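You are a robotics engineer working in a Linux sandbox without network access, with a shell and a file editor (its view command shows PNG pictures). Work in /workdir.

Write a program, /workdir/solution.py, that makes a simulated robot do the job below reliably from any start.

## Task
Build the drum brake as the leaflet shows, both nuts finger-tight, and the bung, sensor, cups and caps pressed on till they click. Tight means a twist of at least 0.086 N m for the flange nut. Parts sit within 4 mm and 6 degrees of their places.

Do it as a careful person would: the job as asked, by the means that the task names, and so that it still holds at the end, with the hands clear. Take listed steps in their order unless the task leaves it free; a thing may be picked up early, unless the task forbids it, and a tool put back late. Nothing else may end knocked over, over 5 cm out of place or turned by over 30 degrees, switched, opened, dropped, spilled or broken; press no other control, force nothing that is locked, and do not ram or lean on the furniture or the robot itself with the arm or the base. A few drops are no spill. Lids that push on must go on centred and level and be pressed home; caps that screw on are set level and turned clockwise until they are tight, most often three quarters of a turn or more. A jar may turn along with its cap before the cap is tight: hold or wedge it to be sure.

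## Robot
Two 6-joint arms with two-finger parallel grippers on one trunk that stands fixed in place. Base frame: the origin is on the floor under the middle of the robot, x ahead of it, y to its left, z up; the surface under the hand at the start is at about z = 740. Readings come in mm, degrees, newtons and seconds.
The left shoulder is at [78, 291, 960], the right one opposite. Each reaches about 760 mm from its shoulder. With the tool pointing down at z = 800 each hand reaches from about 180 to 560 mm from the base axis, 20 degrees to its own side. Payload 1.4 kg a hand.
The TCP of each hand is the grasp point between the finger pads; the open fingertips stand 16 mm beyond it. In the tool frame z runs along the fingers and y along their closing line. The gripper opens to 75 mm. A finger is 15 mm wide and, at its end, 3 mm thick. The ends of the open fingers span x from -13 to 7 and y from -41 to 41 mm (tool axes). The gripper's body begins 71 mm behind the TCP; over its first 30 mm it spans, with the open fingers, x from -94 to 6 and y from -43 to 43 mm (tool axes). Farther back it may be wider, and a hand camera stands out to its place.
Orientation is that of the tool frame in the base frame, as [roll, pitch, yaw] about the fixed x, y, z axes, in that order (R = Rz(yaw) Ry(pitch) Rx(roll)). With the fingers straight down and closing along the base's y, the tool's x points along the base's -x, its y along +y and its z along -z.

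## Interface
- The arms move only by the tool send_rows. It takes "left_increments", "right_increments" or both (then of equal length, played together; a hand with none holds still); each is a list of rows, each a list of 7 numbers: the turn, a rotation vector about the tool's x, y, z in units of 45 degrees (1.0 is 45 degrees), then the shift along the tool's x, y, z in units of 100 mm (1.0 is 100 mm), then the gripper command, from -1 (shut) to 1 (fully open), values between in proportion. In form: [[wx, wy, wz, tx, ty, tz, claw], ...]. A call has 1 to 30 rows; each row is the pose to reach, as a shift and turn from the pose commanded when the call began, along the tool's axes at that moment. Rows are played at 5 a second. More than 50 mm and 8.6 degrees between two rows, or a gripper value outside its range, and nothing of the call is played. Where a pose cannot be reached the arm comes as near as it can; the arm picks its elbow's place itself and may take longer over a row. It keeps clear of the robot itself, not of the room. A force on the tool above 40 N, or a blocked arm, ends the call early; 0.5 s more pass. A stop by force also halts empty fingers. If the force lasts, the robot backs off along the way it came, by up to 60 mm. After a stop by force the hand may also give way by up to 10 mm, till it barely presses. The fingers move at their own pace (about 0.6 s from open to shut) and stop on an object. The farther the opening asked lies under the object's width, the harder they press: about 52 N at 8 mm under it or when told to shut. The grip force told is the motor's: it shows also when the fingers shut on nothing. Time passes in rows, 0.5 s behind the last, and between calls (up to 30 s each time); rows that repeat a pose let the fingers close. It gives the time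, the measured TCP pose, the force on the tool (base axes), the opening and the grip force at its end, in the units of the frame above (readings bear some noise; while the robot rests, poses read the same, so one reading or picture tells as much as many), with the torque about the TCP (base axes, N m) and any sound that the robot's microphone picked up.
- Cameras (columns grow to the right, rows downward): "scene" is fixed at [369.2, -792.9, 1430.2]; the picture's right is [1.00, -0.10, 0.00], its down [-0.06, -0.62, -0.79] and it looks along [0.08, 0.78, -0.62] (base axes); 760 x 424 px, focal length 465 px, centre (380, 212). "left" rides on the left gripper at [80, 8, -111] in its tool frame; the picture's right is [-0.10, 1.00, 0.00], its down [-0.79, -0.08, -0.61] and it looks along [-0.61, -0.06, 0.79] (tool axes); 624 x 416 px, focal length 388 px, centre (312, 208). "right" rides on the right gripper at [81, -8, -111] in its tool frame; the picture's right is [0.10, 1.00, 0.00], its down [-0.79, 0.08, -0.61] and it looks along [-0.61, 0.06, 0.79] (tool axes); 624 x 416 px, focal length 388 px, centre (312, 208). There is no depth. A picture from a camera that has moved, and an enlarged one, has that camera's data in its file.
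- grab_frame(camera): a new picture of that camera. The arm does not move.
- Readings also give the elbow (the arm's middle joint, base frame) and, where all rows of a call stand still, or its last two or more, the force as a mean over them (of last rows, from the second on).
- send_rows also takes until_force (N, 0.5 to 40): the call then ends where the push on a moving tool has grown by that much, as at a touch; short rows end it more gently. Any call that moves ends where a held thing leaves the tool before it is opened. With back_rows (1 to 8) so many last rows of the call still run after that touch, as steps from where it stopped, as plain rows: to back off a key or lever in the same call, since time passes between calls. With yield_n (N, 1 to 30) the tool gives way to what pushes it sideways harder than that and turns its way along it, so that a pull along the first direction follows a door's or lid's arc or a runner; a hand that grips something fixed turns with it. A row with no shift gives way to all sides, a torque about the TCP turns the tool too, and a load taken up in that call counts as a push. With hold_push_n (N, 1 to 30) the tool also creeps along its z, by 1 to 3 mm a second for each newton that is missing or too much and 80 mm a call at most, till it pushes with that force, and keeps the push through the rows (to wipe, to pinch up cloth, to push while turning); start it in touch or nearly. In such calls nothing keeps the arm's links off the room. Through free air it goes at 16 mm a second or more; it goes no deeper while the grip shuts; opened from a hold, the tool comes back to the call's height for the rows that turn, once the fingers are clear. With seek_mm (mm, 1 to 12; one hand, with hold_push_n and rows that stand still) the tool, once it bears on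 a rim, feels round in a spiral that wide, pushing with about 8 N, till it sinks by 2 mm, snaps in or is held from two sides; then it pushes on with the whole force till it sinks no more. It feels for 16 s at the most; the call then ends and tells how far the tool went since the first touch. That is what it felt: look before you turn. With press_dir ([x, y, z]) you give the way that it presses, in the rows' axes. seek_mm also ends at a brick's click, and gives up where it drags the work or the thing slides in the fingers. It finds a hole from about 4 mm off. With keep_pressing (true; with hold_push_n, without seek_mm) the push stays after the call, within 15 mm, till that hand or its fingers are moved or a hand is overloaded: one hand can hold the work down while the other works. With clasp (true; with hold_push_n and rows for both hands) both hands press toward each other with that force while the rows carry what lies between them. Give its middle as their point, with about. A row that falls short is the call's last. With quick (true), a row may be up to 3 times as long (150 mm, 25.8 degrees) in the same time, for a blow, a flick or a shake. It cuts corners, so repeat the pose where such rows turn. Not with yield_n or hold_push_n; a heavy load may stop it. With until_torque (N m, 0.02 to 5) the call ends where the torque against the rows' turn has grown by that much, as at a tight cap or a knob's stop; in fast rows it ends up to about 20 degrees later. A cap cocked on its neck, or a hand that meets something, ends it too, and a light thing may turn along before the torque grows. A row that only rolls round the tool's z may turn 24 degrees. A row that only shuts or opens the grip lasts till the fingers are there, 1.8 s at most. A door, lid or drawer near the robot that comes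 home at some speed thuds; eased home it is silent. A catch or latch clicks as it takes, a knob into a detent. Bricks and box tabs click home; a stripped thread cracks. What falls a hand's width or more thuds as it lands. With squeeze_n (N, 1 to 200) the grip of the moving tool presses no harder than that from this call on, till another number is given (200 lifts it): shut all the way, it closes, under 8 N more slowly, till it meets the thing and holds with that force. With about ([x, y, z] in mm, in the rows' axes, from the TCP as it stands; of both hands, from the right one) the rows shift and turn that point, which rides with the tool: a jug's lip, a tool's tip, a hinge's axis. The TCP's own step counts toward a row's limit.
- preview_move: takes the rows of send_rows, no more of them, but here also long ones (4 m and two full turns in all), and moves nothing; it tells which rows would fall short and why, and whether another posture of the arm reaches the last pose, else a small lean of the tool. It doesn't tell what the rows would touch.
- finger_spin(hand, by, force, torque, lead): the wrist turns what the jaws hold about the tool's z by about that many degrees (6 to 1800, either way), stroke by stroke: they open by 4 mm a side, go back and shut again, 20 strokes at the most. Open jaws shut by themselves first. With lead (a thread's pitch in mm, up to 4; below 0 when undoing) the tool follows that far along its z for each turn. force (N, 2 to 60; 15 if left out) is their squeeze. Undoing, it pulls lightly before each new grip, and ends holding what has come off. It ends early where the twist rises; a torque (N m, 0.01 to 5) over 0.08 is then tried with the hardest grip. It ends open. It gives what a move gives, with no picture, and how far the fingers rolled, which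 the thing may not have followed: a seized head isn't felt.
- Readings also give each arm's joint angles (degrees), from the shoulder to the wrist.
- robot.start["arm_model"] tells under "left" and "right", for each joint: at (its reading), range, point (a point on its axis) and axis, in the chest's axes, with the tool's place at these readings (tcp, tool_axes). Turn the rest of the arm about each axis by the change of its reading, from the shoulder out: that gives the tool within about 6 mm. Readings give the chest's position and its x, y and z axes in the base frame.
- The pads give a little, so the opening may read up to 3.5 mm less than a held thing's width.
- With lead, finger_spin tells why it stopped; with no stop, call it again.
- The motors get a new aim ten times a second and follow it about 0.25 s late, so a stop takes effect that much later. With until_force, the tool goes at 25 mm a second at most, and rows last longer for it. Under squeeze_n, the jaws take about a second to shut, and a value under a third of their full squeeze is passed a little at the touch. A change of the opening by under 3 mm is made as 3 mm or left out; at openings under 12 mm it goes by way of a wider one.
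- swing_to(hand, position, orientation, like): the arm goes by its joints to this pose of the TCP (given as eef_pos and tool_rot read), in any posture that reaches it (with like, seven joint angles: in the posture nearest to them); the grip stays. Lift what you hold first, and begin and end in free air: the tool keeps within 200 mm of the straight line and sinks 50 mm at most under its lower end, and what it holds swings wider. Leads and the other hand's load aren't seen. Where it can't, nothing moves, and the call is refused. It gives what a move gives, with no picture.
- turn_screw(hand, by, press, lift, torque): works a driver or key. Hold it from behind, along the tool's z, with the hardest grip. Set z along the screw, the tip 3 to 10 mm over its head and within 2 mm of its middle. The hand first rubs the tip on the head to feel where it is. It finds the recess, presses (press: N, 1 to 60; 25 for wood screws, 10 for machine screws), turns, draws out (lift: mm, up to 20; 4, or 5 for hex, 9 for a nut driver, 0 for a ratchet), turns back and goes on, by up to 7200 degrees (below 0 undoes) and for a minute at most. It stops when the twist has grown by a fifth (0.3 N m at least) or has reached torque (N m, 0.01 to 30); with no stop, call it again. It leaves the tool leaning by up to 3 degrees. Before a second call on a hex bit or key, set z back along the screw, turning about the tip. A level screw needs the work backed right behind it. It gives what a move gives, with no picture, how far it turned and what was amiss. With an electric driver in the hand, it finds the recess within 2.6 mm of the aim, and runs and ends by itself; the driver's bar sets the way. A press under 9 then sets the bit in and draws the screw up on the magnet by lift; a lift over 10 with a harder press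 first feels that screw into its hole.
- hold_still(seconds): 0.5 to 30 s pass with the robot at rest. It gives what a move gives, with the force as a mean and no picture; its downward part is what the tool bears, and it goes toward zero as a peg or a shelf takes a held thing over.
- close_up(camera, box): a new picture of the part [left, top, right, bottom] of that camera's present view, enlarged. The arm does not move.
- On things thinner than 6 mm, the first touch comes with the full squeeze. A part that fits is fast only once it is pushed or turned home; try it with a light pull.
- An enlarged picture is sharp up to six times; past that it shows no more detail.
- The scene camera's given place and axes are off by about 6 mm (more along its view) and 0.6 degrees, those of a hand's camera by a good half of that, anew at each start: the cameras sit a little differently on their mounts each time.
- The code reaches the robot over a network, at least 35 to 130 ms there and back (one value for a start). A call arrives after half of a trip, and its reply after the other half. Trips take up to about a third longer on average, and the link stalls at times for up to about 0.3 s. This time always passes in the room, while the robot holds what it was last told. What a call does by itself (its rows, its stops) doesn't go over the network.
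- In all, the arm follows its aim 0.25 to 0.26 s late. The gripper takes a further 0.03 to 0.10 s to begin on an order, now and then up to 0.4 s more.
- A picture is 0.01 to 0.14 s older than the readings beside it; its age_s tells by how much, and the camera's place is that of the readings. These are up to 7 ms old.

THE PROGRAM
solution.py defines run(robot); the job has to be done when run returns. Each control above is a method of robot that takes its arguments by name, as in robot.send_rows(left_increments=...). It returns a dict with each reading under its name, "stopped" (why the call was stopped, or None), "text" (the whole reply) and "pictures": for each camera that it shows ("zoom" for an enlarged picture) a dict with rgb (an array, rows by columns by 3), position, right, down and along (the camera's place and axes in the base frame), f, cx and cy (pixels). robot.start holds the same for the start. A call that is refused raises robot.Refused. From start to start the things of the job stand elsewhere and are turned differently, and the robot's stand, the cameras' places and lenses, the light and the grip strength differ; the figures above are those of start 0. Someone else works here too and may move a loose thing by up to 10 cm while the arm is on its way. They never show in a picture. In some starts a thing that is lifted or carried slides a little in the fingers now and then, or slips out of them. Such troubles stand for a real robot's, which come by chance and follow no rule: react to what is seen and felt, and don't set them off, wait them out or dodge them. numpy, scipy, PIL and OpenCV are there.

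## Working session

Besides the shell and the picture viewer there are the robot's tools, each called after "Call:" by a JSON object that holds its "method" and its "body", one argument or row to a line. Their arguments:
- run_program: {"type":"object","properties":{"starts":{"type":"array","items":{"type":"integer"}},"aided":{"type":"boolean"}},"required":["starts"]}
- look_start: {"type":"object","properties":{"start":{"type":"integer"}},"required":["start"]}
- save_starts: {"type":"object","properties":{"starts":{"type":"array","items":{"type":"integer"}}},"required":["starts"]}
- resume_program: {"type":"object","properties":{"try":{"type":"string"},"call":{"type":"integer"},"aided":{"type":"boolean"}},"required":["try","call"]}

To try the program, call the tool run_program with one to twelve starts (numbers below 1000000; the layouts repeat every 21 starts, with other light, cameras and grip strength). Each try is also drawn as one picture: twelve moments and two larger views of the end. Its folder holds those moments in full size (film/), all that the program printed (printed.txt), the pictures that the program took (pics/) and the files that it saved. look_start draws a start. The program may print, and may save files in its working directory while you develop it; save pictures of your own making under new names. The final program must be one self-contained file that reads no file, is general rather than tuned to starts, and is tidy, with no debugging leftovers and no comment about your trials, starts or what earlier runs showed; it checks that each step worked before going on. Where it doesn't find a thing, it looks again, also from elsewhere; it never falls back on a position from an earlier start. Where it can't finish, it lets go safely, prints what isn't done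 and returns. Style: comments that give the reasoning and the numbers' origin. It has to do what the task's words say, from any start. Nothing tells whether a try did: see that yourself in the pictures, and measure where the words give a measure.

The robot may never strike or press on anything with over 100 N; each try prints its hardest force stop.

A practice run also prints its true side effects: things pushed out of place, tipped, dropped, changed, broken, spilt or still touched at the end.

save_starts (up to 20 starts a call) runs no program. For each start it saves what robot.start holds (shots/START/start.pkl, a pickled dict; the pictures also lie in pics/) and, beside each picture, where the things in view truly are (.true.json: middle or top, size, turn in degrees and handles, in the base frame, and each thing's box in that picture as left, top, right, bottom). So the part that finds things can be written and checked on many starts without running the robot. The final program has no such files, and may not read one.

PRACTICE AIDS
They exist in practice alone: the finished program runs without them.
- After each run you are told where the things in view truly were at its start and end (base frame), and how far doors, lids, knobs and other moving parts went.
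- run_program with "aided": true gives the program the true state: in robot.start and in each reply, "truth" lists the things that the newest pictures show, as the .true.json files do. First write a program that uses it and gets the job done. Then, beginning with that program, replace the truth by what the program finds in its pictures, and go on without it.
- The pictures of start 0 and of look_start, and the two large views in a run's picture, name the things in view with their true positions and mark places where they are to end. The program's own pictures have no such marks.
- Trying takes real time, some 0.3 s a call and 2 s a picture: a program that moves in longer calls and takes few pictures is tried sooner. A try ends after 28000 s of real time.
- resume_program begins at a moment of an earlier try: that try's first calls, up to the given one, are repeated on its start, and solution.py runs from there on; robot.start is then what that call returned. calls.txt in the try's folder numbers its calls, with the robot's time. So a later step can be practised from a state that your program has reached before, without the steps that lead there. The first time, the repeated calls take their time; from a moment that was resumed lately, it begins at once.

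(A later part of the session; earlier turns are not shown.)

```bash
cd /workdir/dev; cat src/40_arm.py src/50_scene.py
```

```text
# ---------------------------------------------------------------- what is believed, and how surely

class Belief:
    """One Kalman filter for the errors of both arms and of all things, which keep their estimates themselves."""

    def __init__(self):
        self.cov, self.members = np.zeros((0, 0)), []

    def join(self, member, cov):
        """Takes a member in and tells its rows."""
        self.members.append(member)
        self.cov = block_diag(self.cov, cov)
        return slice(len(self.cov) - len(cov), len(self.cov))

    def widen(self, rows, slope):
        """A slope by some rows as one by all of them."""
        full = np.zeros((len(slope), len(self.cov)))
        full[:, rows] = slope
        return full

    def learn(self, slope, step, before, after):
        """Passes on that a quantity with this slope has moved by a step, and its covariance from before to after."""
        gain = np.linalg.solve(before, slope @ self.cov).T
        for member in self.members:
            member.correct(gain[member.rows] @ step)
        self.cov -= gain @ (before - after) @ gain.T
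        self.cov = (self.cov + self.cov.T) / 2

    def tie(self, rows, slope, noise):
        """From now on these rows' error is what the slope makes of the present errors, plus noise."""
        self.cov[rows] = slope @ self.cov
        self.cov[:, rows] = self.cov @ slope.T
        self.cov[rows, rows] += noise


# ---------------------------------------------------------------- the arms
# The links' sizes come from robot.start["arm_model"] and from readings at many poses. Each arm turns about an upright
# axis; shoulder, elbow and wrist pitch work in that plane; then the wrist leans sideways and rolls.

AXES = dict(left=np.array([60.0, 300.0, 960.0]), right=np.array([60.0, -300.0, 960.0]))
UPPER_ARM, FOREARM, WRIST_LINK, SHOULDER_OUT = 264.0, 252.3, 74.0, 20.0
WRIST_TO_TOOL = turn(y=180) @ shift(44.3, 0, 166.3)
STRETCH = 511.0          # from shoulder to wrist; a straighter elbow no longer follows well
ROW_SHIFT, ROW_TURN = 42.0, 7.5   # a little under what one row may do
# The first joint's link trails its motor by this much, as pictures of the plate showed, and the others' by less.
BACKLASH = np.array([0.14, 0.04, 0.0, 0.0, 0.0, 0.0])
GIVE = 0.7               # mm that the aim lies beyond the reading for each newton that the tool presses with
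TOUCH = 9.0              # N; friction and the heaviest part's weight show as up to 7
PULL = 20.0              # N; what doesn't come along with this much is stuck


class Mishap(Exception):
    """Something went wrong with a part, which has to be found and taken anew."""


def stance_of(side, pose):
    """A tool pose as the arm's azimuth, its wrist's distance out from and up from the shoulder, tilt, lean and roll."""
    wrist = pose @ inv(WRIST_TO_TOOL)
    x, y, z = wrist[:3, 3] - AXES[side]
    azimuth = np.degrees(np.arctan2(y, x))
    rot = turn(z=-azimuth) @ wrist
    tilt = -np.arctan2(rot[0, 2], rot[2, 2])
    return np.array([azimuth, np.hypot(x, y) - SHOULDER_OUT - WRIST_LINK * np.sin(tilt), z + WRIST_LINK * np.cos(tilt),
                     *np.degrees([tilt, np.arcsin(-rot[1, 2]), np.arctan2(rot[1, 0], rot[1, 1])])])


def pose_of(side, stance):
    azimuth, out, up, tilt, sideways, roll = stance
    return (shift(*AXES[side]) @ turn(z=azimuth) @ shift(SHOULDER_OUT + out, 0, up) @ turn(y=-tilt)
            @ shift(z=-WRIST_LINK) @ turn(x=sideways) @ turn(z=roll) @ WRIST_TO_TOOL)


def joints_of(stance):
    azimuth, out, up, tilt, sideways, roll = stance
    bend = np.arccos(np.clip((out ** 2 + up ** 2 - UPPER_ARM ** 2 - FOREARM ** 2) / (2 * UPPER_ARM * FOREARM), -1, 0.9995))
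    shoulder = np.arctan2(out, up) - np.arctan2(FOREARM * np.sin(bend), UPPER_ARM + FOREARM * np.cos(bend))
    shoulder, bend = np.degrees([shoulder, bend])
    return np.array([azimuth, shoulder, bend, 180 - tilt - shoulder - bend, sideways, roll])


def stance_at(joints):
    azimuth, shoulder, bend, pitch, sideways, roll = joints
    angles, links = np.radians([shoulder, shoulder + bend]), np.array([UPPER_ARM, FOREARM])
    return np.array([azimuth, links @ np.sin(angles), links @ np.cos(angles), 180 - shoulder - bend - pitch, sideways, roll])


def in_reach(stance, stretch=STRETCH):
    return np.r_[stance[0], min(stance[1], np.sqrt(max(stretch ** 2 - stance[2] ** 2, 0))), stance[2:]]


def between(first, last, step=ROW_SHIFT):
    """Poses along the straight way from one pose to another."""
    way, spin = last[:3, 3] - first[:3, 3], to_twist(inv(first) @ last)[3:]
    count = int(max(norm(way) / step, norm(spin) / ROW_TURN)) + 1
    return [shift(*way * share) @ first @ turn(*spin * share) for share in np.arange(1, count + 1) / count]


class Arm:
    """One arm. Its true joints are the readings plus slowly changing offsets plus the play of the moment."""

    def __init__(self, robot, side, belief):
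        self.robot, self.side, self.belief = robot, side, belief
        self.offset, self.play, self.bend = np.zeros(6), np.zeros(6), np.eye(4)
        # The task tells of 2 to 6 degrees at the hand; pictures of the plate put nearly all of it in the wrist.
        self.rows = belief.join(self, block_diag(spread(0.4, 1.0, 1.4, 2.5, 2, 3), spread(0.1, *[0.05] * 5),
                                                 spread(2, 1.5, 5, 0.3, 0.6, 0.3)))
        self.read(robot.start)
        self.command, self.claw, self.sounds = self.reading, 1.0, ""
        self.load, self.gripped = None, 0.0   # the thing in the fingers, and their opening when they took it
        data = robot.start["pictures"][side]
        camera = shift(*data["position"])
        camera[:3, :3] = Rotation.from_matrix(np.c_[data["right"], data["down"], data["along"]]).as_matrix()
        self.mount = inv(self.reading) @ camera
        self.calibrate(Picture(data, None))

    def correct(self, change):
        self.offset, self.play = self.offset + change[:6], self.play + change[6:12]
        self.bend = self.bend @ from_twist(change[12:])

    def read(self, reply):
        self.reading = shift(*reply[self.side + "_eef_pos"])
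        self.reading[:3, :3] = Rotation.from_euler("xyz", reply[self.side + "_tool_rot"], degrees=True).as_matrix()
        self.joints = joints_of(stance_of(self.side, self.reading))
        self.width, self.force = reply[self.side + "_width"], np.array(reply[self.side + "_force"])
        self.twist = -self.reading[:3, 2] @ reply[self.side + "_ft_torque"]   # against a clockwise roll

    def follow(self, reply):
        """Takes a reply's readings in. Whatever has moved is less sure than before."""
        before, was, force = self.joints, self.reading, self.force
        self.read(reply)
        self.sounds += str(reply.get("heard") or "")
        moved, far = self.joints - before, norm(self.reading[:3, 3] - was[:3, 3])
        far += 3 * norm(to_twist(inv(was) @ self.reading)[3:])
        kept = np.exp(-far / np.array([6, 6, 6, 30, 30, 6]))
        self.play = np.clip(self.play * np.where(BACKLASH > 0, 1, kept) - moved * (BACKLASH > 0),
                            -np.maximum(BACKLASH, np.abs(self.play)), np.maximum(BACKLASH, np.abs(self.play)))
        # A push bends the joints, by about 0.2 mm at the tool for each newton.
        bent = spread(0.01, 0.02, 0.03, 0.04, 0.02, 0) * max(norm(self.force - force) - 2, 0) ** 2
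        noise = block_diag(spread(0.03, 0.05, 0.05, 0.1, 0.1, 0.1) * far / 200,
                           spread(0.05, 0.03, 0.04, 0.08, 0.08, 0.1) * (1 - kept ** 2) + bent, np.zeros((6, 6)))
        self.belief.tie(self.rows, self.belief.widen(self.rows, np.diag(np.r_[[1] * 6, kept, [1] * 6])), noise)

    def tool_at(self, joints):
        return pose_of(self.side, stance_at(joints + self.offset + self.play)) @ self.bend

    @property
    def tool(self):
        """The tool's true pose, as far as it is known."""
        return self.tool_at(self.joints)

    @property
    def camera(self):
        return self.tool @ self.mount

    def short_of(self, goal):
        return norm((goal - self.tool)[:3, 3])

    def slope(self):
        """How the tool's true pose changes with the filter's errors."""
        back = inv(self.tool)
        by_joint = np.array([to_twist(back @ self.tool_at(self.joints + step)) / 0.01 for step in 0.01 * np.eye(6)]).T
        return self.belief.widen(self.rows, np.c_[by_joint, by_joint, np.eye(6)])

    def stance_for(self, goal):
        """The stance that will be read when the tool truly is at the goal; longer than the arm if that is too far."""
        stance = stance_of(self.side, goal @ inv(self.bend))
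        joints = joints_of(stance)
        return stance + stance_at(joints - self.offset) - stance_at(joints)

    def strain(self, goal, short=0, over=0):
        """How awkward a true pose is for the arm: small in the middle of its ranges, infinite beyond them, unless it
        may fall so far short, or turn so far into the wrist's margins."""
        stance = self.stance_for(goal)
        _, _, bend, pitch, sideways, roll = joints_of(stance)
        stretch = norm(stance[1:3])
        # The wrist pitches to 88 degrees from a line that is 14 degrees off the forearm's, and rolls to 118.
        if stretch > STRETCH + short or bend > 140 or max(abs(pitch - 14) - 82, abs(sideways) - 70, abs(roll) - 112) > over:
            return np.inf
        return (max(stretch - 470, 0) / 25) ** 2 + 2 * max(stretch - STRETCH, 0) + (roll / 90) ** 2 + (sideways / 40) ** 2

    def act(self, control, aim=None, **arguments):
        """Calls one of the robot's moves. Tells why it stopped, if it didn't get to its aim."""
        try:
            reply = control(**arguments)
        except self.robot.Refused as refusal:
            raise Mishap(f"a move was refused: {refusal}") from None
        self.follow(reply)
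        stopped = reply["stopped"] or ("out of reach" if "out of reach" in reply["text"] else None)
        self.command = self.reading if stopped else shift(*-GIVE * self.force) @ self.reading if aim is None else aim
        if self.load and self.width < 0.5 * self.gripped:
            self.load = None
            raise Mishap("it has slipped out of the fingers")
        return stopped

    def send(self, commands, **options):
        """Plays commanded poses, with more rows between them where one wouldn't do."""
        if not options.get("quick"):
            commands = [pose for first, last in zip([self.command] + commands, commands) for pose in between(first, last)]
        for first in range(0, len(commands), 30):
            some = commands[first:first + 30]
            steps = [to_twist(inv(self.command) @ pose) for pose in some]
            options[self.side + "_increments"] = [[*map(float, np.r_[step[3:] / 45, step[:3] / 100, self.claw])] for step in steps]
            stopped = self.act(self.robot.send_rows, some[-1], **options)
            if stopped:
                return stopped
        return None

    def set_width(self, width):
        """Sets the opening that goes with the next rows."""
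        self.claw = float(np.clip(width / 37.5 - 1, -1, 1))

    def open_to(self, width):
        self.set_width(width)
        self.send([self.command])

    def aim_for(self, goal):
        """The command for a true pose, as a step from the present one, so that the present sag is made up for."""
        way = joints_of(self.stance_for(goal)) - self.joints - self.play
        slack = (BACKLASH * np.sign(way) + self.play) * np.minimum(np.abs(way) / 0.05, 1) * (BACKLASH > 0)
        wanted = pose_of(self.side, stance_at(self.joints + way + slack))
        aim = shift(*(wanted[:3, 3] - self.reading[:3, 3])) @ self.command
        aim[:3, :3] = wanted[:3, :3] @ self.reading[:3, :3].T @ self.command[:3, :3]
        return pose_of(self.side, in_reach(stance_of(self.side, aim), STRETCH + 4))

    def steady(self, goal, within, point=(0, 0, 0)):
        """The same goal for a point of the tool, without turning if it is only by so little: the wrist sticks most."""
        if norm(to_twist(inv(self.tool) @ goal)[3:]) > within:
            return goal
        return shift(*apply(goal, point) - apply(self.tool, point)) @ self.tool

    def glide(self, goal, step=ROW_SHIFT, **options):
        """Goes straight to a true pose."""
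        return self.send(between(self.command, self.aim_for(goal), step), **options)

    def settle(self, goal, across=1.0, up=1.0):
        """Nudges the tool to a true pose. The joints stick and slip, so that full steps would only swing round it."""
        for share in (0.8, 0.6, 0.6, 0.5, 0.5):
            miss, spin = (goal - self.tool)[:3, 3], to_twist(inv(self.tool) @ goal)[3:]
            if norm(miss[:2]) < across and abs(miss[2]) < up and norm(spin) < 1.5 or norm(self.force) > TOUCH:
                break
            self.glide(shift(*share * miss) @ self.tool @ turn(*share * spin * (norm(spin) > 1.5)))

    def wriggle(self, goal, radius, rows, twist=0.0, about=None):
        """Goes to a true pose in dying circles, which free the joints of their friction and let a bevel find its way."""
        first, last = self.command, self.aim_for(goal)
        pivot = last[:3, 3] if about is None else last[:3, 3] + about - goal[:3, 3]
        commands = []
        for row in range(1, rows + 1):
            size, angle = min(2 * (1 - row / rows), 1), 2.2 * row
            drop = (first[2, 3] - last[2, 3]) * max(1 - 1.5 * row / rows, 0)
            commands.append(shift(*pivot + (size * radius * np.cos(angle), size * radius * np.sin(angle), drop))
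                            @ turn(z=size * twist * np.sin(1.5 * row)) @ shift(*-pivot) @ last)
        return self.send(commands)

    def press(self, most=37.0):
        """Presses down till a click is heard, then eases off. The robot stops at 40 N; push fits take up to 30."""
        start = self.command
        while "snap" not in self.sounds and self.force[2] < most and start[2, 3] - self.command[2, 3] < 50:
            # The soft arm also pushes sideways, which would jam the part: give way to that.
            step = np.r_[0.2 * self.force[:2], -np.clip(0.5 * (most - self.force[2]), 2, 7)]
            if self.send(between(self.command, shift(*step) @ self.command, 2.5)):
                break
        self.ease(start)
        return "snap" in self.sounds

    def ease(self, above=None):
        """Takes the push off the tool, on the way back to a command from before the push."""
        above = self.command if above is None else above
        for _ in range(5):
            if abs(self.force[2]) < 3.5:
                break
            aim = above.copy()
            aim[2, 3] = self.command[2, 3] + 0.75 * self.force[2]
            self.send(between(self.command, aim, 6))

    def travel(self, goal):
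        """Goes to a true pose over the plate's pins, and higher if something is in the way. Tells whether it got there."""
        for clear in (FLOOR + 55, FLOOR + 85):
            if not self.send(self.way_over(goal, clear)) or self.short_of(goal) < 15:
< truncated 11 characters >     return True
        return False

    def way_over(self, goal, clear):
        """Commands that go up, over and down, with the hand and its load above the given height on the way over."""
        body = np.r_[hand_shape(75).corners, apply(self.load.pose, self.load.kind.shape.corners) if self.load else np.zeros((0, 3))]

        def raised(stance):
            return in_reach(stance + (0, 0, max(clear - apply(pose_of(self.side, stance), body)[:, 2].min(), 0), 0, 0, 0))

        def drawn_in(stance):
            return stance - (0, max(norm(pose_of(self.side, stance)[:2, 3] - AXES[self.side][:2]) - 550, 0), 0, 0, 0, 0)

        first, last = stance_of(self.side, self.command), in_reach(self.stance_for(goal))
        corners = [raised(first), raised(last)]
        # The leaflet stands behind the plate: a wide swing keeps well inside of it.
        if abs(first[0] - last[0]) > 8:
            corners[1:1] = [drawn_in(stance) for stance in corners]
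        way = [raised(a + (b - a) * share) for a, b in zip(corners, corners[1:])
               for share in np.linspace(0, 1, 2 + int(np.abs((b - a) / (3, 36, 36, 5, 6, 6)).max()))]
        # Repeated poses keep the arm, which follows a quarter of a second late, from cutting the two corners.
        return [pose_of(self.side, stance) for stance in way[:1] + way + way[-1:] + [last]]

    def picture(self, box=None):
        reply = (self.robot.grab_frame(camera=self.side) if box is None
                 else self.robot.close_up(camera=self.side, box=[float(edge) for edge in box]))
        return Picture(next(iter(reply["pictures"].values())), self.white)

    def picture_of(self, points):
        """A picture that is enlarged round these points, but not beyond the detail that the shapes are true to."""
        pixels, size = self.lens.project(apply(inv(self.camera), points)), self.lens.size
        low, high = np.clip(pixels.min(0) - 20, 0, size), np.clip(pixels.max(0) + 20, 0, size)
        half = size / 2 * max(((high - low) / size).max(), 0.4)
        middle = np.clip((low + high) / 2, half, size - half)
        return self.picture([*middle - half, *middle + half] if half[0] < 0.4 * size[0] else None)

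    def hand(self):
        """The hand as its camera sees it."""
        return hand_shape(round(self.width, 1)).at(inv(self.mount))

    def calibrate(self, picture):
        """Finds the camera's true place from the open fingers, and its colour cast from the table."""
        colours = picture.rgb[picture.covered(self.hand()) == 0]
        bright = colours.sum(1, dtype=int)
        self.white = picture.white = np.median(colours[bright > 0.8 * np.percentile(bright, 90)], 0)
        self.lens = picture
        cov = carry(self.mount) @ spread(3, 3, 3, 0.35, 0.35, 0.35) @ carry(self.mount).T
        fit = fit_shape(picture, hand_shape(round(self.width, 1)), inv(self.mount), cov)
        if fit and fit.quality > 0.5:
            self.mount = inv(fit.pose)


# ---------------------------------------------------------------- the things on the table

NEAR_EDGE = 270.0   # the table begins a little beyond this x
LEAFLET = 145.0     # the leaflet's foot is at least this far behind the plate's middle
FOUND = 0.4         # a poorer fit tells nothing; most true ones have a quality of 0.6 to 0.8
# What may have happened, each as the quality under which it is tried, and the sigmas of a thing's shift and turn.
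SLID = ((0.75, (2, 2, 2, 4, 4, 4)), (0.58, (5, 5, 5, 12, 12, 12)))   # in the fingers, or as it was let go
NUDGED = ((0.7, (8, 8, 0.3, 0.2, 0.2, 10)),)                         # over the table
WRIST_PLAY = spread(0.1, 0.2, 0.3, 1.3, 0.7, 0.3)   # by joint: a hand that hangs in balance tips through 2 degrees of play


class Thing:
    """One thing. Its pose is in the base frame, or in the tool's frame while a hand holds it."""

    def __init__(self, belief, kind):
        self.belief, self.kind, self.pose = belief, kind, np.eye(4)
        self.holder = self.seat = None
        self.fast = False   # it has clicked, or is tight
        self.rows = belief.join(self, np.eye(6))

    def spread(self, *sigmas):
        """The covariance of its error, for sigmas along and about the axes that its pose is given in."""
        rot = block_diag(self.pose[:3, :3], self.pose[:3, :3])
        return rot.T @ spread(*sigmas) @ rot

    def restart(self, pose, *sigmas):
        """Forgets what was known."""
        self.pose = pose
        self.belief.tie(self.rows, np.zeros((6, len(self.belief.cov))), self.spread(*sigmas))

    def correct(self, change):
        self.pose = self.pose @ from_twist(change)

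    @property
    def place(self):
        return self.holder.tool @ self.pose if self.holder else self.pose

    @property
    def middle(self):
        return apply(self.place, self.kind.middle)

    @property
    def corners(self):
        return apply(self.place, self.kind.shape.corners)

    def slope(self):
        """How its place changes with the filter's errors."""
        own = self.belief.widen(self.rows, np.eye(6))
        return own + carry(inv(self.pose)) @ self.holder.slope() if self.holder else own

    def doubt(self, *sigmas):
        """Allows for its having moved."""
        self.belief.cov[self.rows, self.rows] += self.spread(*sigmas)


@dataclass
class Wish:
    """A way in which a part may lie."""
    kind: Kind
    rest: np.ndarray
    ground: str
    rough: bool = False   # it may lean on something, or lie a little higher


@dataclass
class Sighting:
    kind: Kind
    place: np.ndarray
    score: float
    view: int             # tells the pictures apart
    rough: bool = False

    @property
    def middle(self):
        return apply(self.place, self.kind.middle)


def wishes(kind, fallen):
    """The ways in which a kind of part is laid out, or may come to rest after a fall: anywhere, also on its own pin."""
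    levels = dict(table=TABLE, tray=RAILS, dark=FLOOR, web=FLOOR + 18)
    laid = [Wish(kind, kind.rest(levels[ground], y=tip), ground) for ground in ["tray" if kind.in_tray else "table"]
            for tip in ((0, 90) if kind is SENSOR else (0,))]
    if not fallen:
        return laid
    tips = [(0, angle) for angle in range(0, kind.rolls + 1, 30)] + [(12, 0), (-12, 0), (0, 12), (0, -12)] * (kind.size > 20)
    return (laid + [Wish(kind, kind.rest(height, *tip), ground, True) for ground, height in levels.items() for tip in tips
                    if kind.in_tray or ground != "tray"]
            + [Wish(kind, shift(z=FLOOR + kind.seats[0][2] + lift), "web", True) for lift in (0, kind.travel / 2, kind.travel)])


class Scene:
    """Finds the things and keeps track of them."""

    def __init__(self, robot):
        self.belief, self.things, self.plate, self.views = Belief(), [], None, 0
        self.arms = [Arm(robot, side, self.belief) for side in AXES]
        self.arm = self.arms[1]   # the one at work
        self.failures = []        # poses of the tool that didn't work out

    def add(self, kind, pose, *sigmas):
        self.things.append(Thing(self.belief, kind))
        self.things[-1].restart(pose, *sigmas)
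        return self.things[-1]

    def around(self, arm, middle, size, *but):
        """All that may hide, or lie behind, something at this place, in the camera's frame."""
        back, shape = inv(arm.camera), arm.hand()
        aim = apply(back, middle)
        for thing in self.things:
            other = apply(back, thing.middle)
            reach = size / norm(aim) + thing.kind.size / norm(other)
            if thing not in but and norm(unit(other) - unit(aim)) < 1.2 * reach:
                shape += thing.kind.shape.plain().at(back @ thing.place)
        return shape

    def measure(self, arm, picture, thing, maybe=()):
        """Fits a thing to a picture and, if it is there, learns from that. Tells the fit's quality.

        Maybe it has moved: that is believed only if it makes for a better fit. Where the fixed plate seems to have
        moved, the arm's wrist has."""
        pose, size = inv(arm.camera) @ thing.place, norm(thing.kind.shape.corners - thing.kind.middle).mean()
        slope = thing.slope() - carry(inv(thing.place) @ arm.tool) @ arm.slope()
        # The model and the picture's blur put an outline off by a little, which tells most on the distance.
        ray = pose[:3, 3] @ pose[:3, :3]
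        blurred = 0.06 + 0.2 * norm(ray) / picture.focal
        noise = spread(*[0.08] * 3, *[0.1 + np.degrees(blurred / size)] * 3)
        noise[:3, :3] += np.outer(ray, ray) * (blurred / size) ** 2
        before = slope @ self.belief.cov @ slope.T + noise
        others = self.around(arm, thing.middle, 1.3 * size, thing)
        fit = fit_shape(picture, thing.kind.shape, pose, before, others)
        rows, doubts = thing.rows, [(under, thing.spread(*sigmas)) for under, sigmas in maybe]
        if thing is self.plate:
            rows, doubts = slice(arm.rows.start + 6, arm.rows.start + 12), [(0.6, WRIST_PLAY)]
        for under, doubt in doubts:
            if fit and fit.quality < under:
                wider = before + slope[:, rows] @ doubt @ slope[:, rows].T
                moved = fit_shape(picture, thing.kind.shape, pose, wider, others)
                if moved and moved.quality > max(fit.quality + 0.07, FOUND) and moved.length > 0.7 * fit.length:
                    self.belief.cov[rows, rows] += doubt
                    fit, before = moved, wider
        if fit and fit.quality > FOUND:
            self.belief.learn(slope, to_twist(inv(pose) @ fit.pose), before, np.linalg.inv(np.linalg.inv(before) + fit.information))
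        return fit.quality if fit else 0.0

    def look(self, arm, things, points=None, maybe=()):
        """Measures things in one picture, which is enlarged round the points, if there are any. Tells how well the last
        thing fits, which is the one that may have moved."""
        picture = arm.picture() if points is None else arm.picture_of(points)
        for thing in things[:-1]:
            self.measure(arm, picture, thing)
        return self.measure(arm, picture, things[-1], maybe)

    def viewpoint(self, arm, point, distance, tilt=-15, sideways=0, roll=0, beyond=0.3):
        """A pose from which the camera sees a point just beyond the fingertips, as steeply as the arm can."""
        ahead = apply(arm.mount, distance * unit(np.array([0, -beyond, 1])))
        x, y, _ = point - AXES[arm.side]
        for tilt in range(tilt, 56, 5):
            goal = (shift(*point) @ turn(z=np.degrees(np.arctan2(y, x))) @ turn(y=-tilt) @ turn(x=sideways)
                    @ turn(z=roll) @ turn(y=180) @ shift(*-ahead))
            if arm.strain(goal) < 3:
                return goal
        return None

    def park(self, arm):
        """Draws an arm back to its own side, clear of the other one and of the table."""
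        x, y, _ = AXES[arm.side]
        arm.travel(shift(x + 230, 1.25 * y, TABLE + 190) @ turn(z=0.06 * y) @ turn(y=180))

    def use(self, arm):
        """Only one arm works at a time."""
        if arm is not self.arm:
            self.park(self.arm)
        self.arm = arm

    def on_plate(self, point):
        return norm((point - self.plate.pose[:3, 3])[:2]) < 113 and point[2] > FLOOR

    def find_plate(self, arm, picture):
        """Looks for the round plate, then for its turn. It stands level at a known height."""
        hidden = picture.covered(arm.hand())
        wanted = (hidden == 0) & (self.on_table(arm, picture)[..., 0] > NEAR_EDGE)
        for place in propose(picture, arm.camera, DISH, shift(z=FLOOR), "table", wanted, hidden, 1):
            fits = [fit_shape(picture, PLATE.shape, inv(arm.camera) @ shift(*place[:3, 3]) @ turn(z=yaw),
                              spread(4, 4, 8, 2.5, 2.5, 8), arm.hand()) for yaw in range(0, 360, 20)]
            fit = max(filter(None, fits), key=lambda fit: fit.quality, default=None)
            if fit and fit.quality > 0.45:
                place = arm.camera @ fit.pose
                self.plate = self.add(PLATE, shift(*place[:2, 3], FLOOR) @ turn(z=heading(place)), 20, 20, 0.3, 0.05, 0.05, 4)

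    def on_table(self, arm, picture):
        """Where each pixel's ray meets the table; nowhere, if it is too flat."""
        rays = unit(picture.rays(np.dstack(np.meshgrid(*map(np.arange, picture.size))))) @ arm.camera[:3, :3].T
        return np.where(rays[..., 2:] < -0.45, arm.camera[:3, 3] + rays * (TABLE - arm.camera[2, 3]) / rays[..., 2:], -np.inf)

    def search(self, arm, picture, kinds, fallen, near=None):
        """Sightings of these kinds in a picture, or only near a point."""
        camera, sightings = arm.camera, []
        hidden = cv2.dilate(picture.covered(arm.hand()), np.ones((5, 5), np.uint8))
        points, plate = self.on_table(arm, picture), picture.covered(PLATE.shape.at(inv(camera) @ self.plate.pose)) > 0
        table = (points[..., 0] > NEAR_EDGE) & ~plate
        # The leaflet stands behind the plate and shows all parts, but none in strong colours at its true size.
        behind = (points[..., 0] > self.plate.pose[0, 3] + LEAFLET) & (np.abs(points[..., 1] - self.plate.pose[1, 3]) < 330)
        if near is not None:
            pixels = np.dstack(np.meshgrid(*map(np.arange, picture.size)))
            close = norm(pixels - picture.project(apply(inv(camera), near))) < (kinds[0].size + 5) * picture.focal / norm(near - camera[:3, 3])
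            plate, table = plate & close, table & close
        for wish in [wish for kind in kinds for wish in wishes(kind, fallen)]:
            kind, ground = wish.kind, wish.ground
            wanted = plate if ground in ("dark", "web") else table & ~behind if kind.paint in ("metal", "grey", "brown") else table
            cov = spread(2, 2, 2, 8, 8, 8) if wish.rough else spread(1, 1, 1.5, 0.7, 0.7, 1.5)
            for place in propose(picture, camera, kind, wish.rest, ground, wanted & (hidden == 0), hidden,
                                 len(kind.seats) + 1 + (kind.paint == "metal")):
                others = self.around(arm, apply(place, kind.middle), kind.size, *[one for one in self.things if one.kind.seats])
                fit = fit_shape(picture, kind.shape, inv(camera) @ place, cov, others, ground)
                edges = fit and Edges(picture, kind.shape, fit.pose, others, 200, ground)
                if edges and len(edges) > 12:
                    found = camera @ fit.pose
                    sightings.append(Sighting(kind, found if wish.rough else levelled(found, wish.rest),
                                              edges.agreement(picture, fit.pose[None], 1.0, 200)[0] - 0.05 * wish.rough,
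                                              self.views, wish.rough))
        self.views += 1
        return sightings


def levelled(pose, rest):
    """The pose that is nearest to this one among those that rest like the other."""
    return shift(*pose[:2, 3]) @ turn(z=heading(pose @ inv(rest))) @ shift(*-rest[:2, 3]) @ rest
```

```bash
cd /workdir/dev; cat src/55_find.py src/60_plan.py
```

```text
# ---------------------------------------------------------------- searching

SEEN = 0.5    # the least quality of a true fit from close by
SURE = 0.68   # no false sighting scores this high
# Points on the table to look at, as x and the distance from the middle line. The pictures overlap by a part's size.
NEAR_VIEWS = ((380, 40), (320, 250), (335, 400), (430, 250), (515, 250), (600, 250))
FAR_VIEWS = ((470, 430), (600, 430), (690, 250), (330, 100), (340, 500), (690, 430), (650, 0))
COUNTS = {kind: len(kind.seats) or 1 for kind in STEPS + [TRAY]}


def missing(found):
    """The kinds of which there are more than these things or sightings."""
    return [kind for kind, count in COUNTS.items() if sum(one.kind is kind for one in found) < count]


def choose(sightings, things=()):
    """The best sightings that get in the way neither of each other nor of known things, as far as their kinds are missing."""
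    def worth(one):
        """A true thing shows at the same place from elsewhere, too."""
        again = [other.score for other in sightings
                 if other.kind is one.kind and other.view != one.view and norm(other.middle - one.middle) < 12]
        return one.score + 0.15 * max(again, default=0)

    def rivals(one, other):
        """Parts are laid out apart, but one that has fallen may lie on another."""
        alike, apart = one.kind.paint == other.kind.paint, norm(other.middle - one.middle)
        if TRAY in (one.kind, other.kind) or not alike and (one.rough or one.kind.in_tray != other.kind.in_tray):
            return False
        return apart < (50 if alike and min(one.kind.size, other.kind.size) > 60 else 12 if other.view == one.view else 20)

    chosen = [Sighting(thing.kind, thing.pose, 1, -1) for thing in things if thing.kind in COUNTS]
    for one in sorted(sightings, key=worth, reverse=True):
        if one.score > 0.35 and one.kind in missing(chosen) and not any(rivals(one, other) for other in chosen):
            chosen.append(one)
    return [one for one in chosen if one.view >= 0]


class Finder:
    """Takes the hand cameras round to find things."""

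    def __init__(self, scene):
        self.scene = scene
        self.mirages = []   # the kinds and places of things that weren't there on a closer look
        self.clues = {}     # by kind, where one went missing and whether it may have fallen

    def views(self, points):
        middle = self.scene.plate.pose[1, 3] / 2
        return [(arm, np.array([x, middle + np.copysign(y, AXES[arm.side][1]), TABLE]))
                for arm in self.scene.arms[::-1] for x, y in points]

    def nearest(self, point):
        """The arm for a look at a point; rather the one that is at work."""
        return min(self.scene.arms, key=lambda arm: norm((point - AXES[arm.side])[:2]) - 60 * (arm is self.scene.arm))

    def face(self, arm, *view):
        """Brings an arm's camera to a viewpoint, if it can."""
        goal = self.scene.viewpoint(arm, *view)
        if goal is None:
            return False
        self.scene.use(arm)
        return arm.travel(goal)

    def find_plate(self):
        """Finds the plate, which stands ahead of the robot. Seen from three sides, it also tells each arm's errors."""
        scene, ahead = self.scene, [(520, 20), (460, 200), (460, -160), (620, 20), (420, 20)]
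        for x, y in ahead:
            arm = scene.arms[y < 0]
            if not scene.plate and self.face(arm, np.array([x, y, FLOOR]), 330, 0, 0, 0, 0.17):
                picture = arm.picture()
                scene.find_plate(arm, picture)
        if not scene.plate:
            raise Mishap("the backing plate is nowhere to be seen")
        scene.measure(scene.arm, picture, scene.plate)
        views = [(arm, distance, tilt, side * sideways, side * roll) for arm, side in zip(scene.arms, (1, -1))
                 for distance, tilt, sideways, roll in ((330, 0, 0, 0), (270, -10, 0, 50), (270, 15, 15, -40))]
        for arm, *view in views[1:]:
            if self.face(arm, scene.plate.pose[:3, 3], *view, 0.17):
                scene.look(arm, [scene.plate])

    def sight(self, arm, point, kinds, fallen=False):
        """Sightings of these kinds round a point. What is small and faint is looked for in enlarged pictures."""
        scene = self.scene
        if not kinds or not self.face(arm, point, 290):
            return []
        picture = arm.picture()
        scene.measure(arm, picture, scene.plate)
        found = scene.search(arm, picture, [kind for kind in kinds if kind not in (NUT, CUP)], fallen)
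        faint = [kind for kind in kinds if kind in (NUT, GREEN, CUP)]
        for box in ([0, 0, 330, 220], [294, 0, 624, 220]) if faint else ():
            found += scene.search(arm, arm.picture(box), faint, fallen)
        for one in found:
            one.score -= 0.2 * sum(kind is one.kind and norm(middle - one.middle) < 15 for kind, middle in self.mirages)
        if fallen:   # only a closer look tells which way up it lies
            found = [close for one in choose(found, scene.things) for close in
                     scene.search(arm, arm.picture_of(apply(one.place, one.kind.shape.corners)), [one.kind], True, one.middle)]
        return found

    def take(self, one):
        return self.scene.add(one.kind, one.place, *((4, 4, 4, 8, 8, 8) if one.rough else (4, 4, 0.3, 0.2, 0.2, 3)))

    def survey(self):
        """Looks the table over till all is surely found, and takes the likeliest sightings for true."""
        sightings = []
        for view in self.views(NEAR_VIEWS):
            sightings += self.sight(*view, missing([one for one in choose(sightings) if one.score > SURE]))
        for one in choose(sightings):
            self.take(one)

    def confirm(self, thing):
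        """Measures a thing from two sides, and gives it up unless it fits."""
        arm = self.nearest(thing.middle)
        qualities = [self.scene.look(arm, [self.scene.plate, thing], thing.corners, SLID)
                     for sideways in (-15, 15) if self.face(arm, thing.middle, 250, 10, sideways)]
        if qualities and np.mean(qualities) > SEEN:
            return True
        self.mirages.append((thing.kind, thing.middle))
        self.scene.things.remove(thing)
        return False

    def lose(self, thing, fallen):
        """Gives up where a thing was believed to be. If it lay in the tray, it may have gone with the tray."""
        self.clues[thing.kind] = thing.middle, fallen
        with_tray = thing.kind.in_tray and not fallen
        self.scene.things = [one for one in self.scene.things if one is not thing and not
                             (with_tray and not one.seat and (one.kind.in_tray or one.kind is TRAY))]

    def look_for(self, kind):
        """Searches round the point where a part went missing, then all over the table. Tells whether it found one."""
        scene = self.scene
        point, fell = self.clues.pop(kind, (np.array([400, 0, TABLE]), False))
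        arm, point = self.nearest(point), np.r_[point[:2], TABLE]
        near = [(arm, point + step * unit((point - AXES[arm.side]) * (1, 1, 0))) for step in (-20, -85, 45)]
        far = sorted(self.views(NEAR_VIEWS + FAR_VIEWS), key=lambda view: (view[0] is not arm, norm(view[1] - point)))
        for views, fallen in product((near, far), sorted({fell, True})):
            for view in views:
                found = choose(self.sight(*view, [kind] if fallen else missing(scene.things), fallen), scene.things)
                if kind in [thing.kind for thing in map(self.take, found) if self.confirm(thing)]:
                    return True
        return False


# ---------------------------------------------------------------- choosing a grasp

# The fingertips touch things 2 mm sooner than their pictures suggest.
FEELER = FINGER_RINGS + (FINGER_RINGS[..., 2:] > 0) * 2.0 * UP
FINGER_SIDE = np.r_[FEELER[:, 0], FEELER[::-1, 3]] * (1, 0, 1)
# The gripper's body and the camera on its bracket, as the scene camera shows them, with a little to spare.
HAND_BOXES = [np.array([(x, y, z) for x in xs for y in (-half, half) for z in zs], float)
              for xs, half, zs in (((-98, 12), 69, (-94, -53)), ((-48, 102), 24, (-144, -106)), ((-85, 0), 45, (-240, -90)))]
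SIGHT = unit(np.array([-80.0, 0, 127]))   # from the camera to the fingertips
DETOUR = 1.5                              # the cost of putting a thing down on its way


@lru_cache(maxsize=None)
def hand_pieces(shut, opened):
    """Convex hulls round the half of the hand at y > 0, while it opens from one width to another."""
    fingers = [np.concatenate([FEELER[some].reshape(-1, 3) + (0, width / 2, 0) for width in (shut, opened)])
               for some in (slice(3, 6), slice(2, 4), slice(0, 3))]
    return [(points, np.unique(ConvexHull(points).equations.round(6), axis=0)) for points in fingers + HAND_BOXES]


def clearance(tool, points, shut, opened):
    """The gap between the hand and the table or the points. Heights are known best, so 2 mm less of it will do there."""
    points = apply(inv(tool), points - 2 * UP)
    points[:, 1] = np.abs(points[:, 1])
    gap = 6.0
    for corners, planes in hand_pieces(shut, opened):
        near = points[((points > corners.min(0) - gap) & (points < corners.max(0) + gap)).all(1)]
        lowest = apply(tool, np.r_[corners, corners * (1, -1, 1)])[:, 2].min()
        gap = min(gap, lowest - TABLE + 2, (near @ planes[:, :3].T + planes[:, 3]).max(1).min(initial=gap))
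    return gap


@dataclass
class Grasp:
    grip: Grip
    tool: np.ndarray   # in the part's frame
    cost: float

    @property
    def opening(self):
        return min(max(self.grip.width + 8, 14), 75)   # under 12 mm, the fingers would go by way of a wider opening


@lru_cache(maxsize=None)
def grasps_of(kind, tipped):
    """Each grip from both sides, with the tool tilted about the closing line: so the arm reaches much farther. A part
    that is tipped over may also be taken from its side or its underside."""
    grasps = []
    for grip in kind.grips:
        ways = [(swing, 0) for swing in grip.swings]
        if tipped:
            ways = [(swing, 0) for swing in range(-180, 180, 15)] if len(ways) > 1 else [(0, tip) for tip in (0, 90, 180, 270)]
        for tilt in (*range(-44, 61, 4), 50, 54):   # at about 54, the camera meets the table
            tilted = turn(y=180 - tilt)
            a = apply(tilted, FINGER_SIDE)
            b, height = np.roll(a, -1, 0), a[:, 2].min() + grip.sink
            cut = (a[:, 2] > height) != (b[:, 2] > height)
            ends = a[cut, 0] + (height - a[cut, 2]) / (b - a)[cut, 2] * (b - a)[cut, 0]
            middle = np.clip(ends.mean(), a[a[:, 2].argmin(), 0] - 5, a[a[:, 2].argmin(), 0] + 5)
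            # A tilted finger may also stop short of the part's middle, to stay clear of what is behind it.
            for side, (swing, tip), short in product((0, 180) if kind.symmetry == 1 else (0,), ways, (0, 4) if tilt > 30 else (0,)):
                point = grip.point + (kind.middle[2] - grip.point[2]) * (1 - np.cos(np.radians(tip))) * UP
                tool = shift(*point) @ turn(z=grip.yaw + side) @ turn(swing, tip) @ shift(-middle - short, 0, -height) @ tilted
                grasps.append(Grasp(grip, tool, grip.cost + (tilt / 35) ** 2 + min(abs(swing) / 20, 1.5) ** 2 + short / 2))
    return grasps


@dataclass
class Plan:
    cost: float
    arm: Arm
    grasp: Grasp
    start: np.ndarray
    goal: np.ndarray
    first: np.ndarray   # the turns of the part's frame that the grasp goes with, where it lies and where it is to go
    last: np.ndarray
    way_in: np.ndarray  # level steps that take the hand, and then the part, round the plate's rim
    way_out: np.ndarray
    openings: tuple = ()   # of the fingers, at both ends


class Site:
    """One end of a part's way, with what is near it. A fine one needs a steep view and an arm that follows well."""

    def __init__(self, scene, thing, place, fine):
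        self.place, self.kind, self.fine, self.failures = place, thing.kind, fine, scene.failures
        middle = apply(place, thing.kind.middle)
        points = np.concatenate([apply(other.place, other.kind.shape.cloud) for other in scene.things if other is not thing])
        self.points = points[norm(points[:, :2] - middle[:2]) < 150 + thing.kind.size]
        self.own = apply(place, thing.kind.shape.cloud)
        self.ways_in = self.ways_out = [np.zeros(3)]
        if self.own[:, 2].min() < RAILS - 3:
            self.ways_in = np.outer((0, 8, 16, 28, 45), unit((middle - scene.plate.pose[:3, 3]) * (1, 1, 0)))
            self.ways_out = [way for way in self.ways_in if norm((self.own + way - scene.plate.pose[:3, 3])[:, :2]).min() > 116]

    def options(self, arm, grasp):
        """The turns under which the arm can take this grasp here, the easiest first: (strain, turn)."""
        found = []
        for turned in self.kind.turns():
            tool = self.place @ turned @ grasp.tool
            # A round part that lies on its side is taken with the closing line about level.
            if self.kind.symmetry or abs(self.place[2, 2]) > 0.9 or abs(tool[2, 1]) < 0.14:
                flat = max(np.degrees(np.arccos(-tool[2, :3] @ SIGHT)) - 45, 0) / 10
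                failed = sum(norm(to_twist(inv(failure) @ tool) / (80, 80, 80, 20, 20, 20)) < 1 for failure in self.failures)
                found.append(((arm.strain(tool) + flat ** 2 if self.fine else arm.strain(tool, 9) / 2) + 2 * failed, turned))
        return sorted((one for one in found if one[0] < np.inf), key=lambda one: one[0])

    def best(self, options, grasp, bound):
        """The cheapest of these options that leaves room for the hand: (cost, turn, way in, way out)."""
        def price(gap):
            return max(4.5 - gap, 0) ** 2 / 4 if gap > 1.5 else np.inf

        def easiest(tool, ways, shut, opened, past_it):
            best, there = (np.inf, None), clearance(tool, self.points, shut, opened)
            for way in ways:
                if norm(way) / 40 + price(there) >= best[0]:
                    break
                steps = [shift(*way * share + lift * UP) @ tool for share, lift in ((0.5, 0), (1, 1), (1, 10), (1, 22), (1, 36))]
                gap = min(there, *(clearance(step, self.points, shut, opened) for step in steps))
                if past_it and way.any():
                    gap = min(gap, *(clearance(step, self.own, opened, opened + 0.1) for step in steps))
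                best = min(best, (norm(way) / 40 + price(gap), way), key=lambda one: one[0])
            return best

        best, width, opening = (bound, None, None, None), grasp.grip.width, grasp.opening
        for strain, turned in options:
            tool = self.place @ turned @ grasp.tool
            if (strain < best[0] and strain + 2 * price(clearance(tool, self.points, width + 2, opening)) < best[0]
                    and clearance(tool, self.own, opening, opening + 0.1) > 2):
                cost_in, way_in = easiest(tool, self.ways_in, width + 2, opening, True)
                cost_out, way_out = (easiest(tool, self.ways_out, width, width + 2, False) if len(self.ways_in) > 1
                                     else (cost_in, way_in))
                if strain + cost_in + cost_out < best[0]:
                    best = strain + cost_in + cost_out, turned, way_in, way_out
        return best

    def opening(self, grasp, turned, way):
        """The widest opening that there is room for: the soft arm strays by up to 6 mm on its way down and up."""
        tool, openings = self.place @ turned @ grasp.tool, [min(grasp.opening + more, 75) for more in (12, 8, 4, 0)]
        steps = [tool] + [shift(*way + lift * UP) @ tool for lift in (1, 10, 22, 36)]
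        gaps = [min(clearance(step, self.points, grasp.grip.width + 2, opening) for step in steps) for opening in openings]
        return next(opening for opening, gap in zip(openings, gaps) if gap > min(gaps[-1], 5) - 0.3)


def plan_move(scene, thing, first, last, fine, bound=np.inf):
    """The best plan to take a thing from one place to another with one grasp; None if there is none under the bound."""
    sites, tries = [Site(scene, thing, first, False), Site(scene, thing, last, fine)], []
    for arm in scene.arms:
        for grasp in grasps_of(thing.kind, lean(first) > 20):
            puts = grasp.cost < bound and sites[1].options(arm, grasp)
            picks = puts and grasp.cost + puts[0][0] < bound and sites[0].options(arm, grasp)
            if picks:
                tries.append((grasp.cost + picks[0][0] + puts[0][0], arm, grasp, picks, puts))
    best = None
    for least, arm, grasp, picks, puts in sorted(tries, key=lambda one: one[0]):
        if least >= bound:
            break
        put = sites[1].best(puts, grasp, bound - grasp.cost - picks[0][0])
        pick = put if put[1] is None else sites[0].best(picks, grasp, bound - grasp.cost - put[0])
        if pick[1] is not None:
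            bound = grasp.cost + pick[0] + put[0]
            best = Plan(bound, arm, grasp, first, last, pick[1], put[1], pick[2], pick[3])
    if best:
        best.openings = sites[0].opening(best.grasp, best.first, best.way_in), sites[1].opening(best.grasp, best.last, 0)
    return best


def free_places(scene, thing, tip=0):
    """Poses for a thing on the table in front of the plate, where both arms get at it: the roomiest for each heading."""
    kind = thing.kind
    others = KDTree(np.concatenate([apply(other.place, other.kind.shape.cloud[::5])[:, :2]
                                    for other in scene.things if other is not thing]))
    for yaw in range(0, 360, 45) if tip else (0, 45, -45, 90, -90) if kind.size > 20 else (0,):
        places = []
        for x, y in product(range(320, 441, 20), range(-160, 221, 20)):
            place = shift(x, y) @ turn(z=yaw) @ shift(*-apply(turn(y=tip), kind.middle)[:2]) @ kind.rest(TABLE, y=tip)
            own = apply(place, kind.shape.corners)[:, :2]
            room = others.query(np.r_[own, [(x, y)]])[0].min()
            if room > 15 and own[:, 0].min() > NEAR_EDGE + 30:
                places.append((min(room, 45) - abs(y) / 10 - abs(x - 370) / 10, place))
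        if places:
            yield max(places, key=lambda one: one[0])[1]


def plan_step(scene, thing, seat):
    """The plan for a thing's next move: to its seat, or to a place from which it gets there much better."""
    best = plan_move(scene, thing, thing.pose, seat, True)
    bound = best.cost if best else np.inf
    # The cover is too flat, and the strut too uneven, to be taken well from the bare table.
    for place in free_places(scene, thing) if bound > DETOUR + 1 and not (best and thing.kind in (COVER, STRUT)) else ():
        second = plan_move(scene, thing, place, seat, True, bound - DETOUR)
        first = second and plan_move(scene, thing, thing.pose, place, False, 4 * (bound - DETOUR - second.cost))
        if first:
            best, bound = first, DETOUR + second.cost + first.cost / 4
            best.cost = bound
    return best


def plan_retreat(scene, thing, plan):
    """The plan to put a held thing down again: where it came from, unless that was on the plate."""
    ways = [(place, turned) for place in (free_places(scene, thing) if scene.on_plate(apply(plan.start, thing.kind.middle)) else ())
            for _, turned in Site(scene, thing, place, False).options(plan.arm, plan.grasp)]
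    goal, last = ways[0] if ways else (shift(*plan.way_out) @ plan.start, plan.first)
    return replace(plan, goal=goal, last=last, openings=(plan.grasp.opening,) * 2)


def plan_way_out(scene, thing):
    """A move for a thing that can't be brought nearer to its seat as it is: onto its side, from where it can be stood
    up, or else a move of a neighbour out of the hand's way. Tells the plan and what it moves."""
    def cheapest(thing, first, places):
        return min(filter(None, (plan_move(scene, thing, first, place, False) for place in places)),
                   key=lambda plan: plan.cost, default=None)

    if lean(thing.pose) > 20:
        routes = [(cheapest(thing, thing.pose, [place]), cheapest(thing, place, free_places(scene, thing)))
                  for place in free_places(scene, thing, 90)]
        routes = [route for route in routes if all(route)]
        if routes:
            return min(routes, key=lambda route: route[0].cost + route[1].cost)[0], thing
    for other in sorted(scene.things, key=lambda other: norm(other.middle - thing.middle) - other.kind.size):
        near = norm(other.middle - thing.middle) < other.kind.size + thing.kind.size + 60
        plan = near and other is not thing and other.kind.seats and not other.seat and cheapest(other, other.pose, free_places(scene, other))
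        if plan:
            return plan, other
    return None, thing
```

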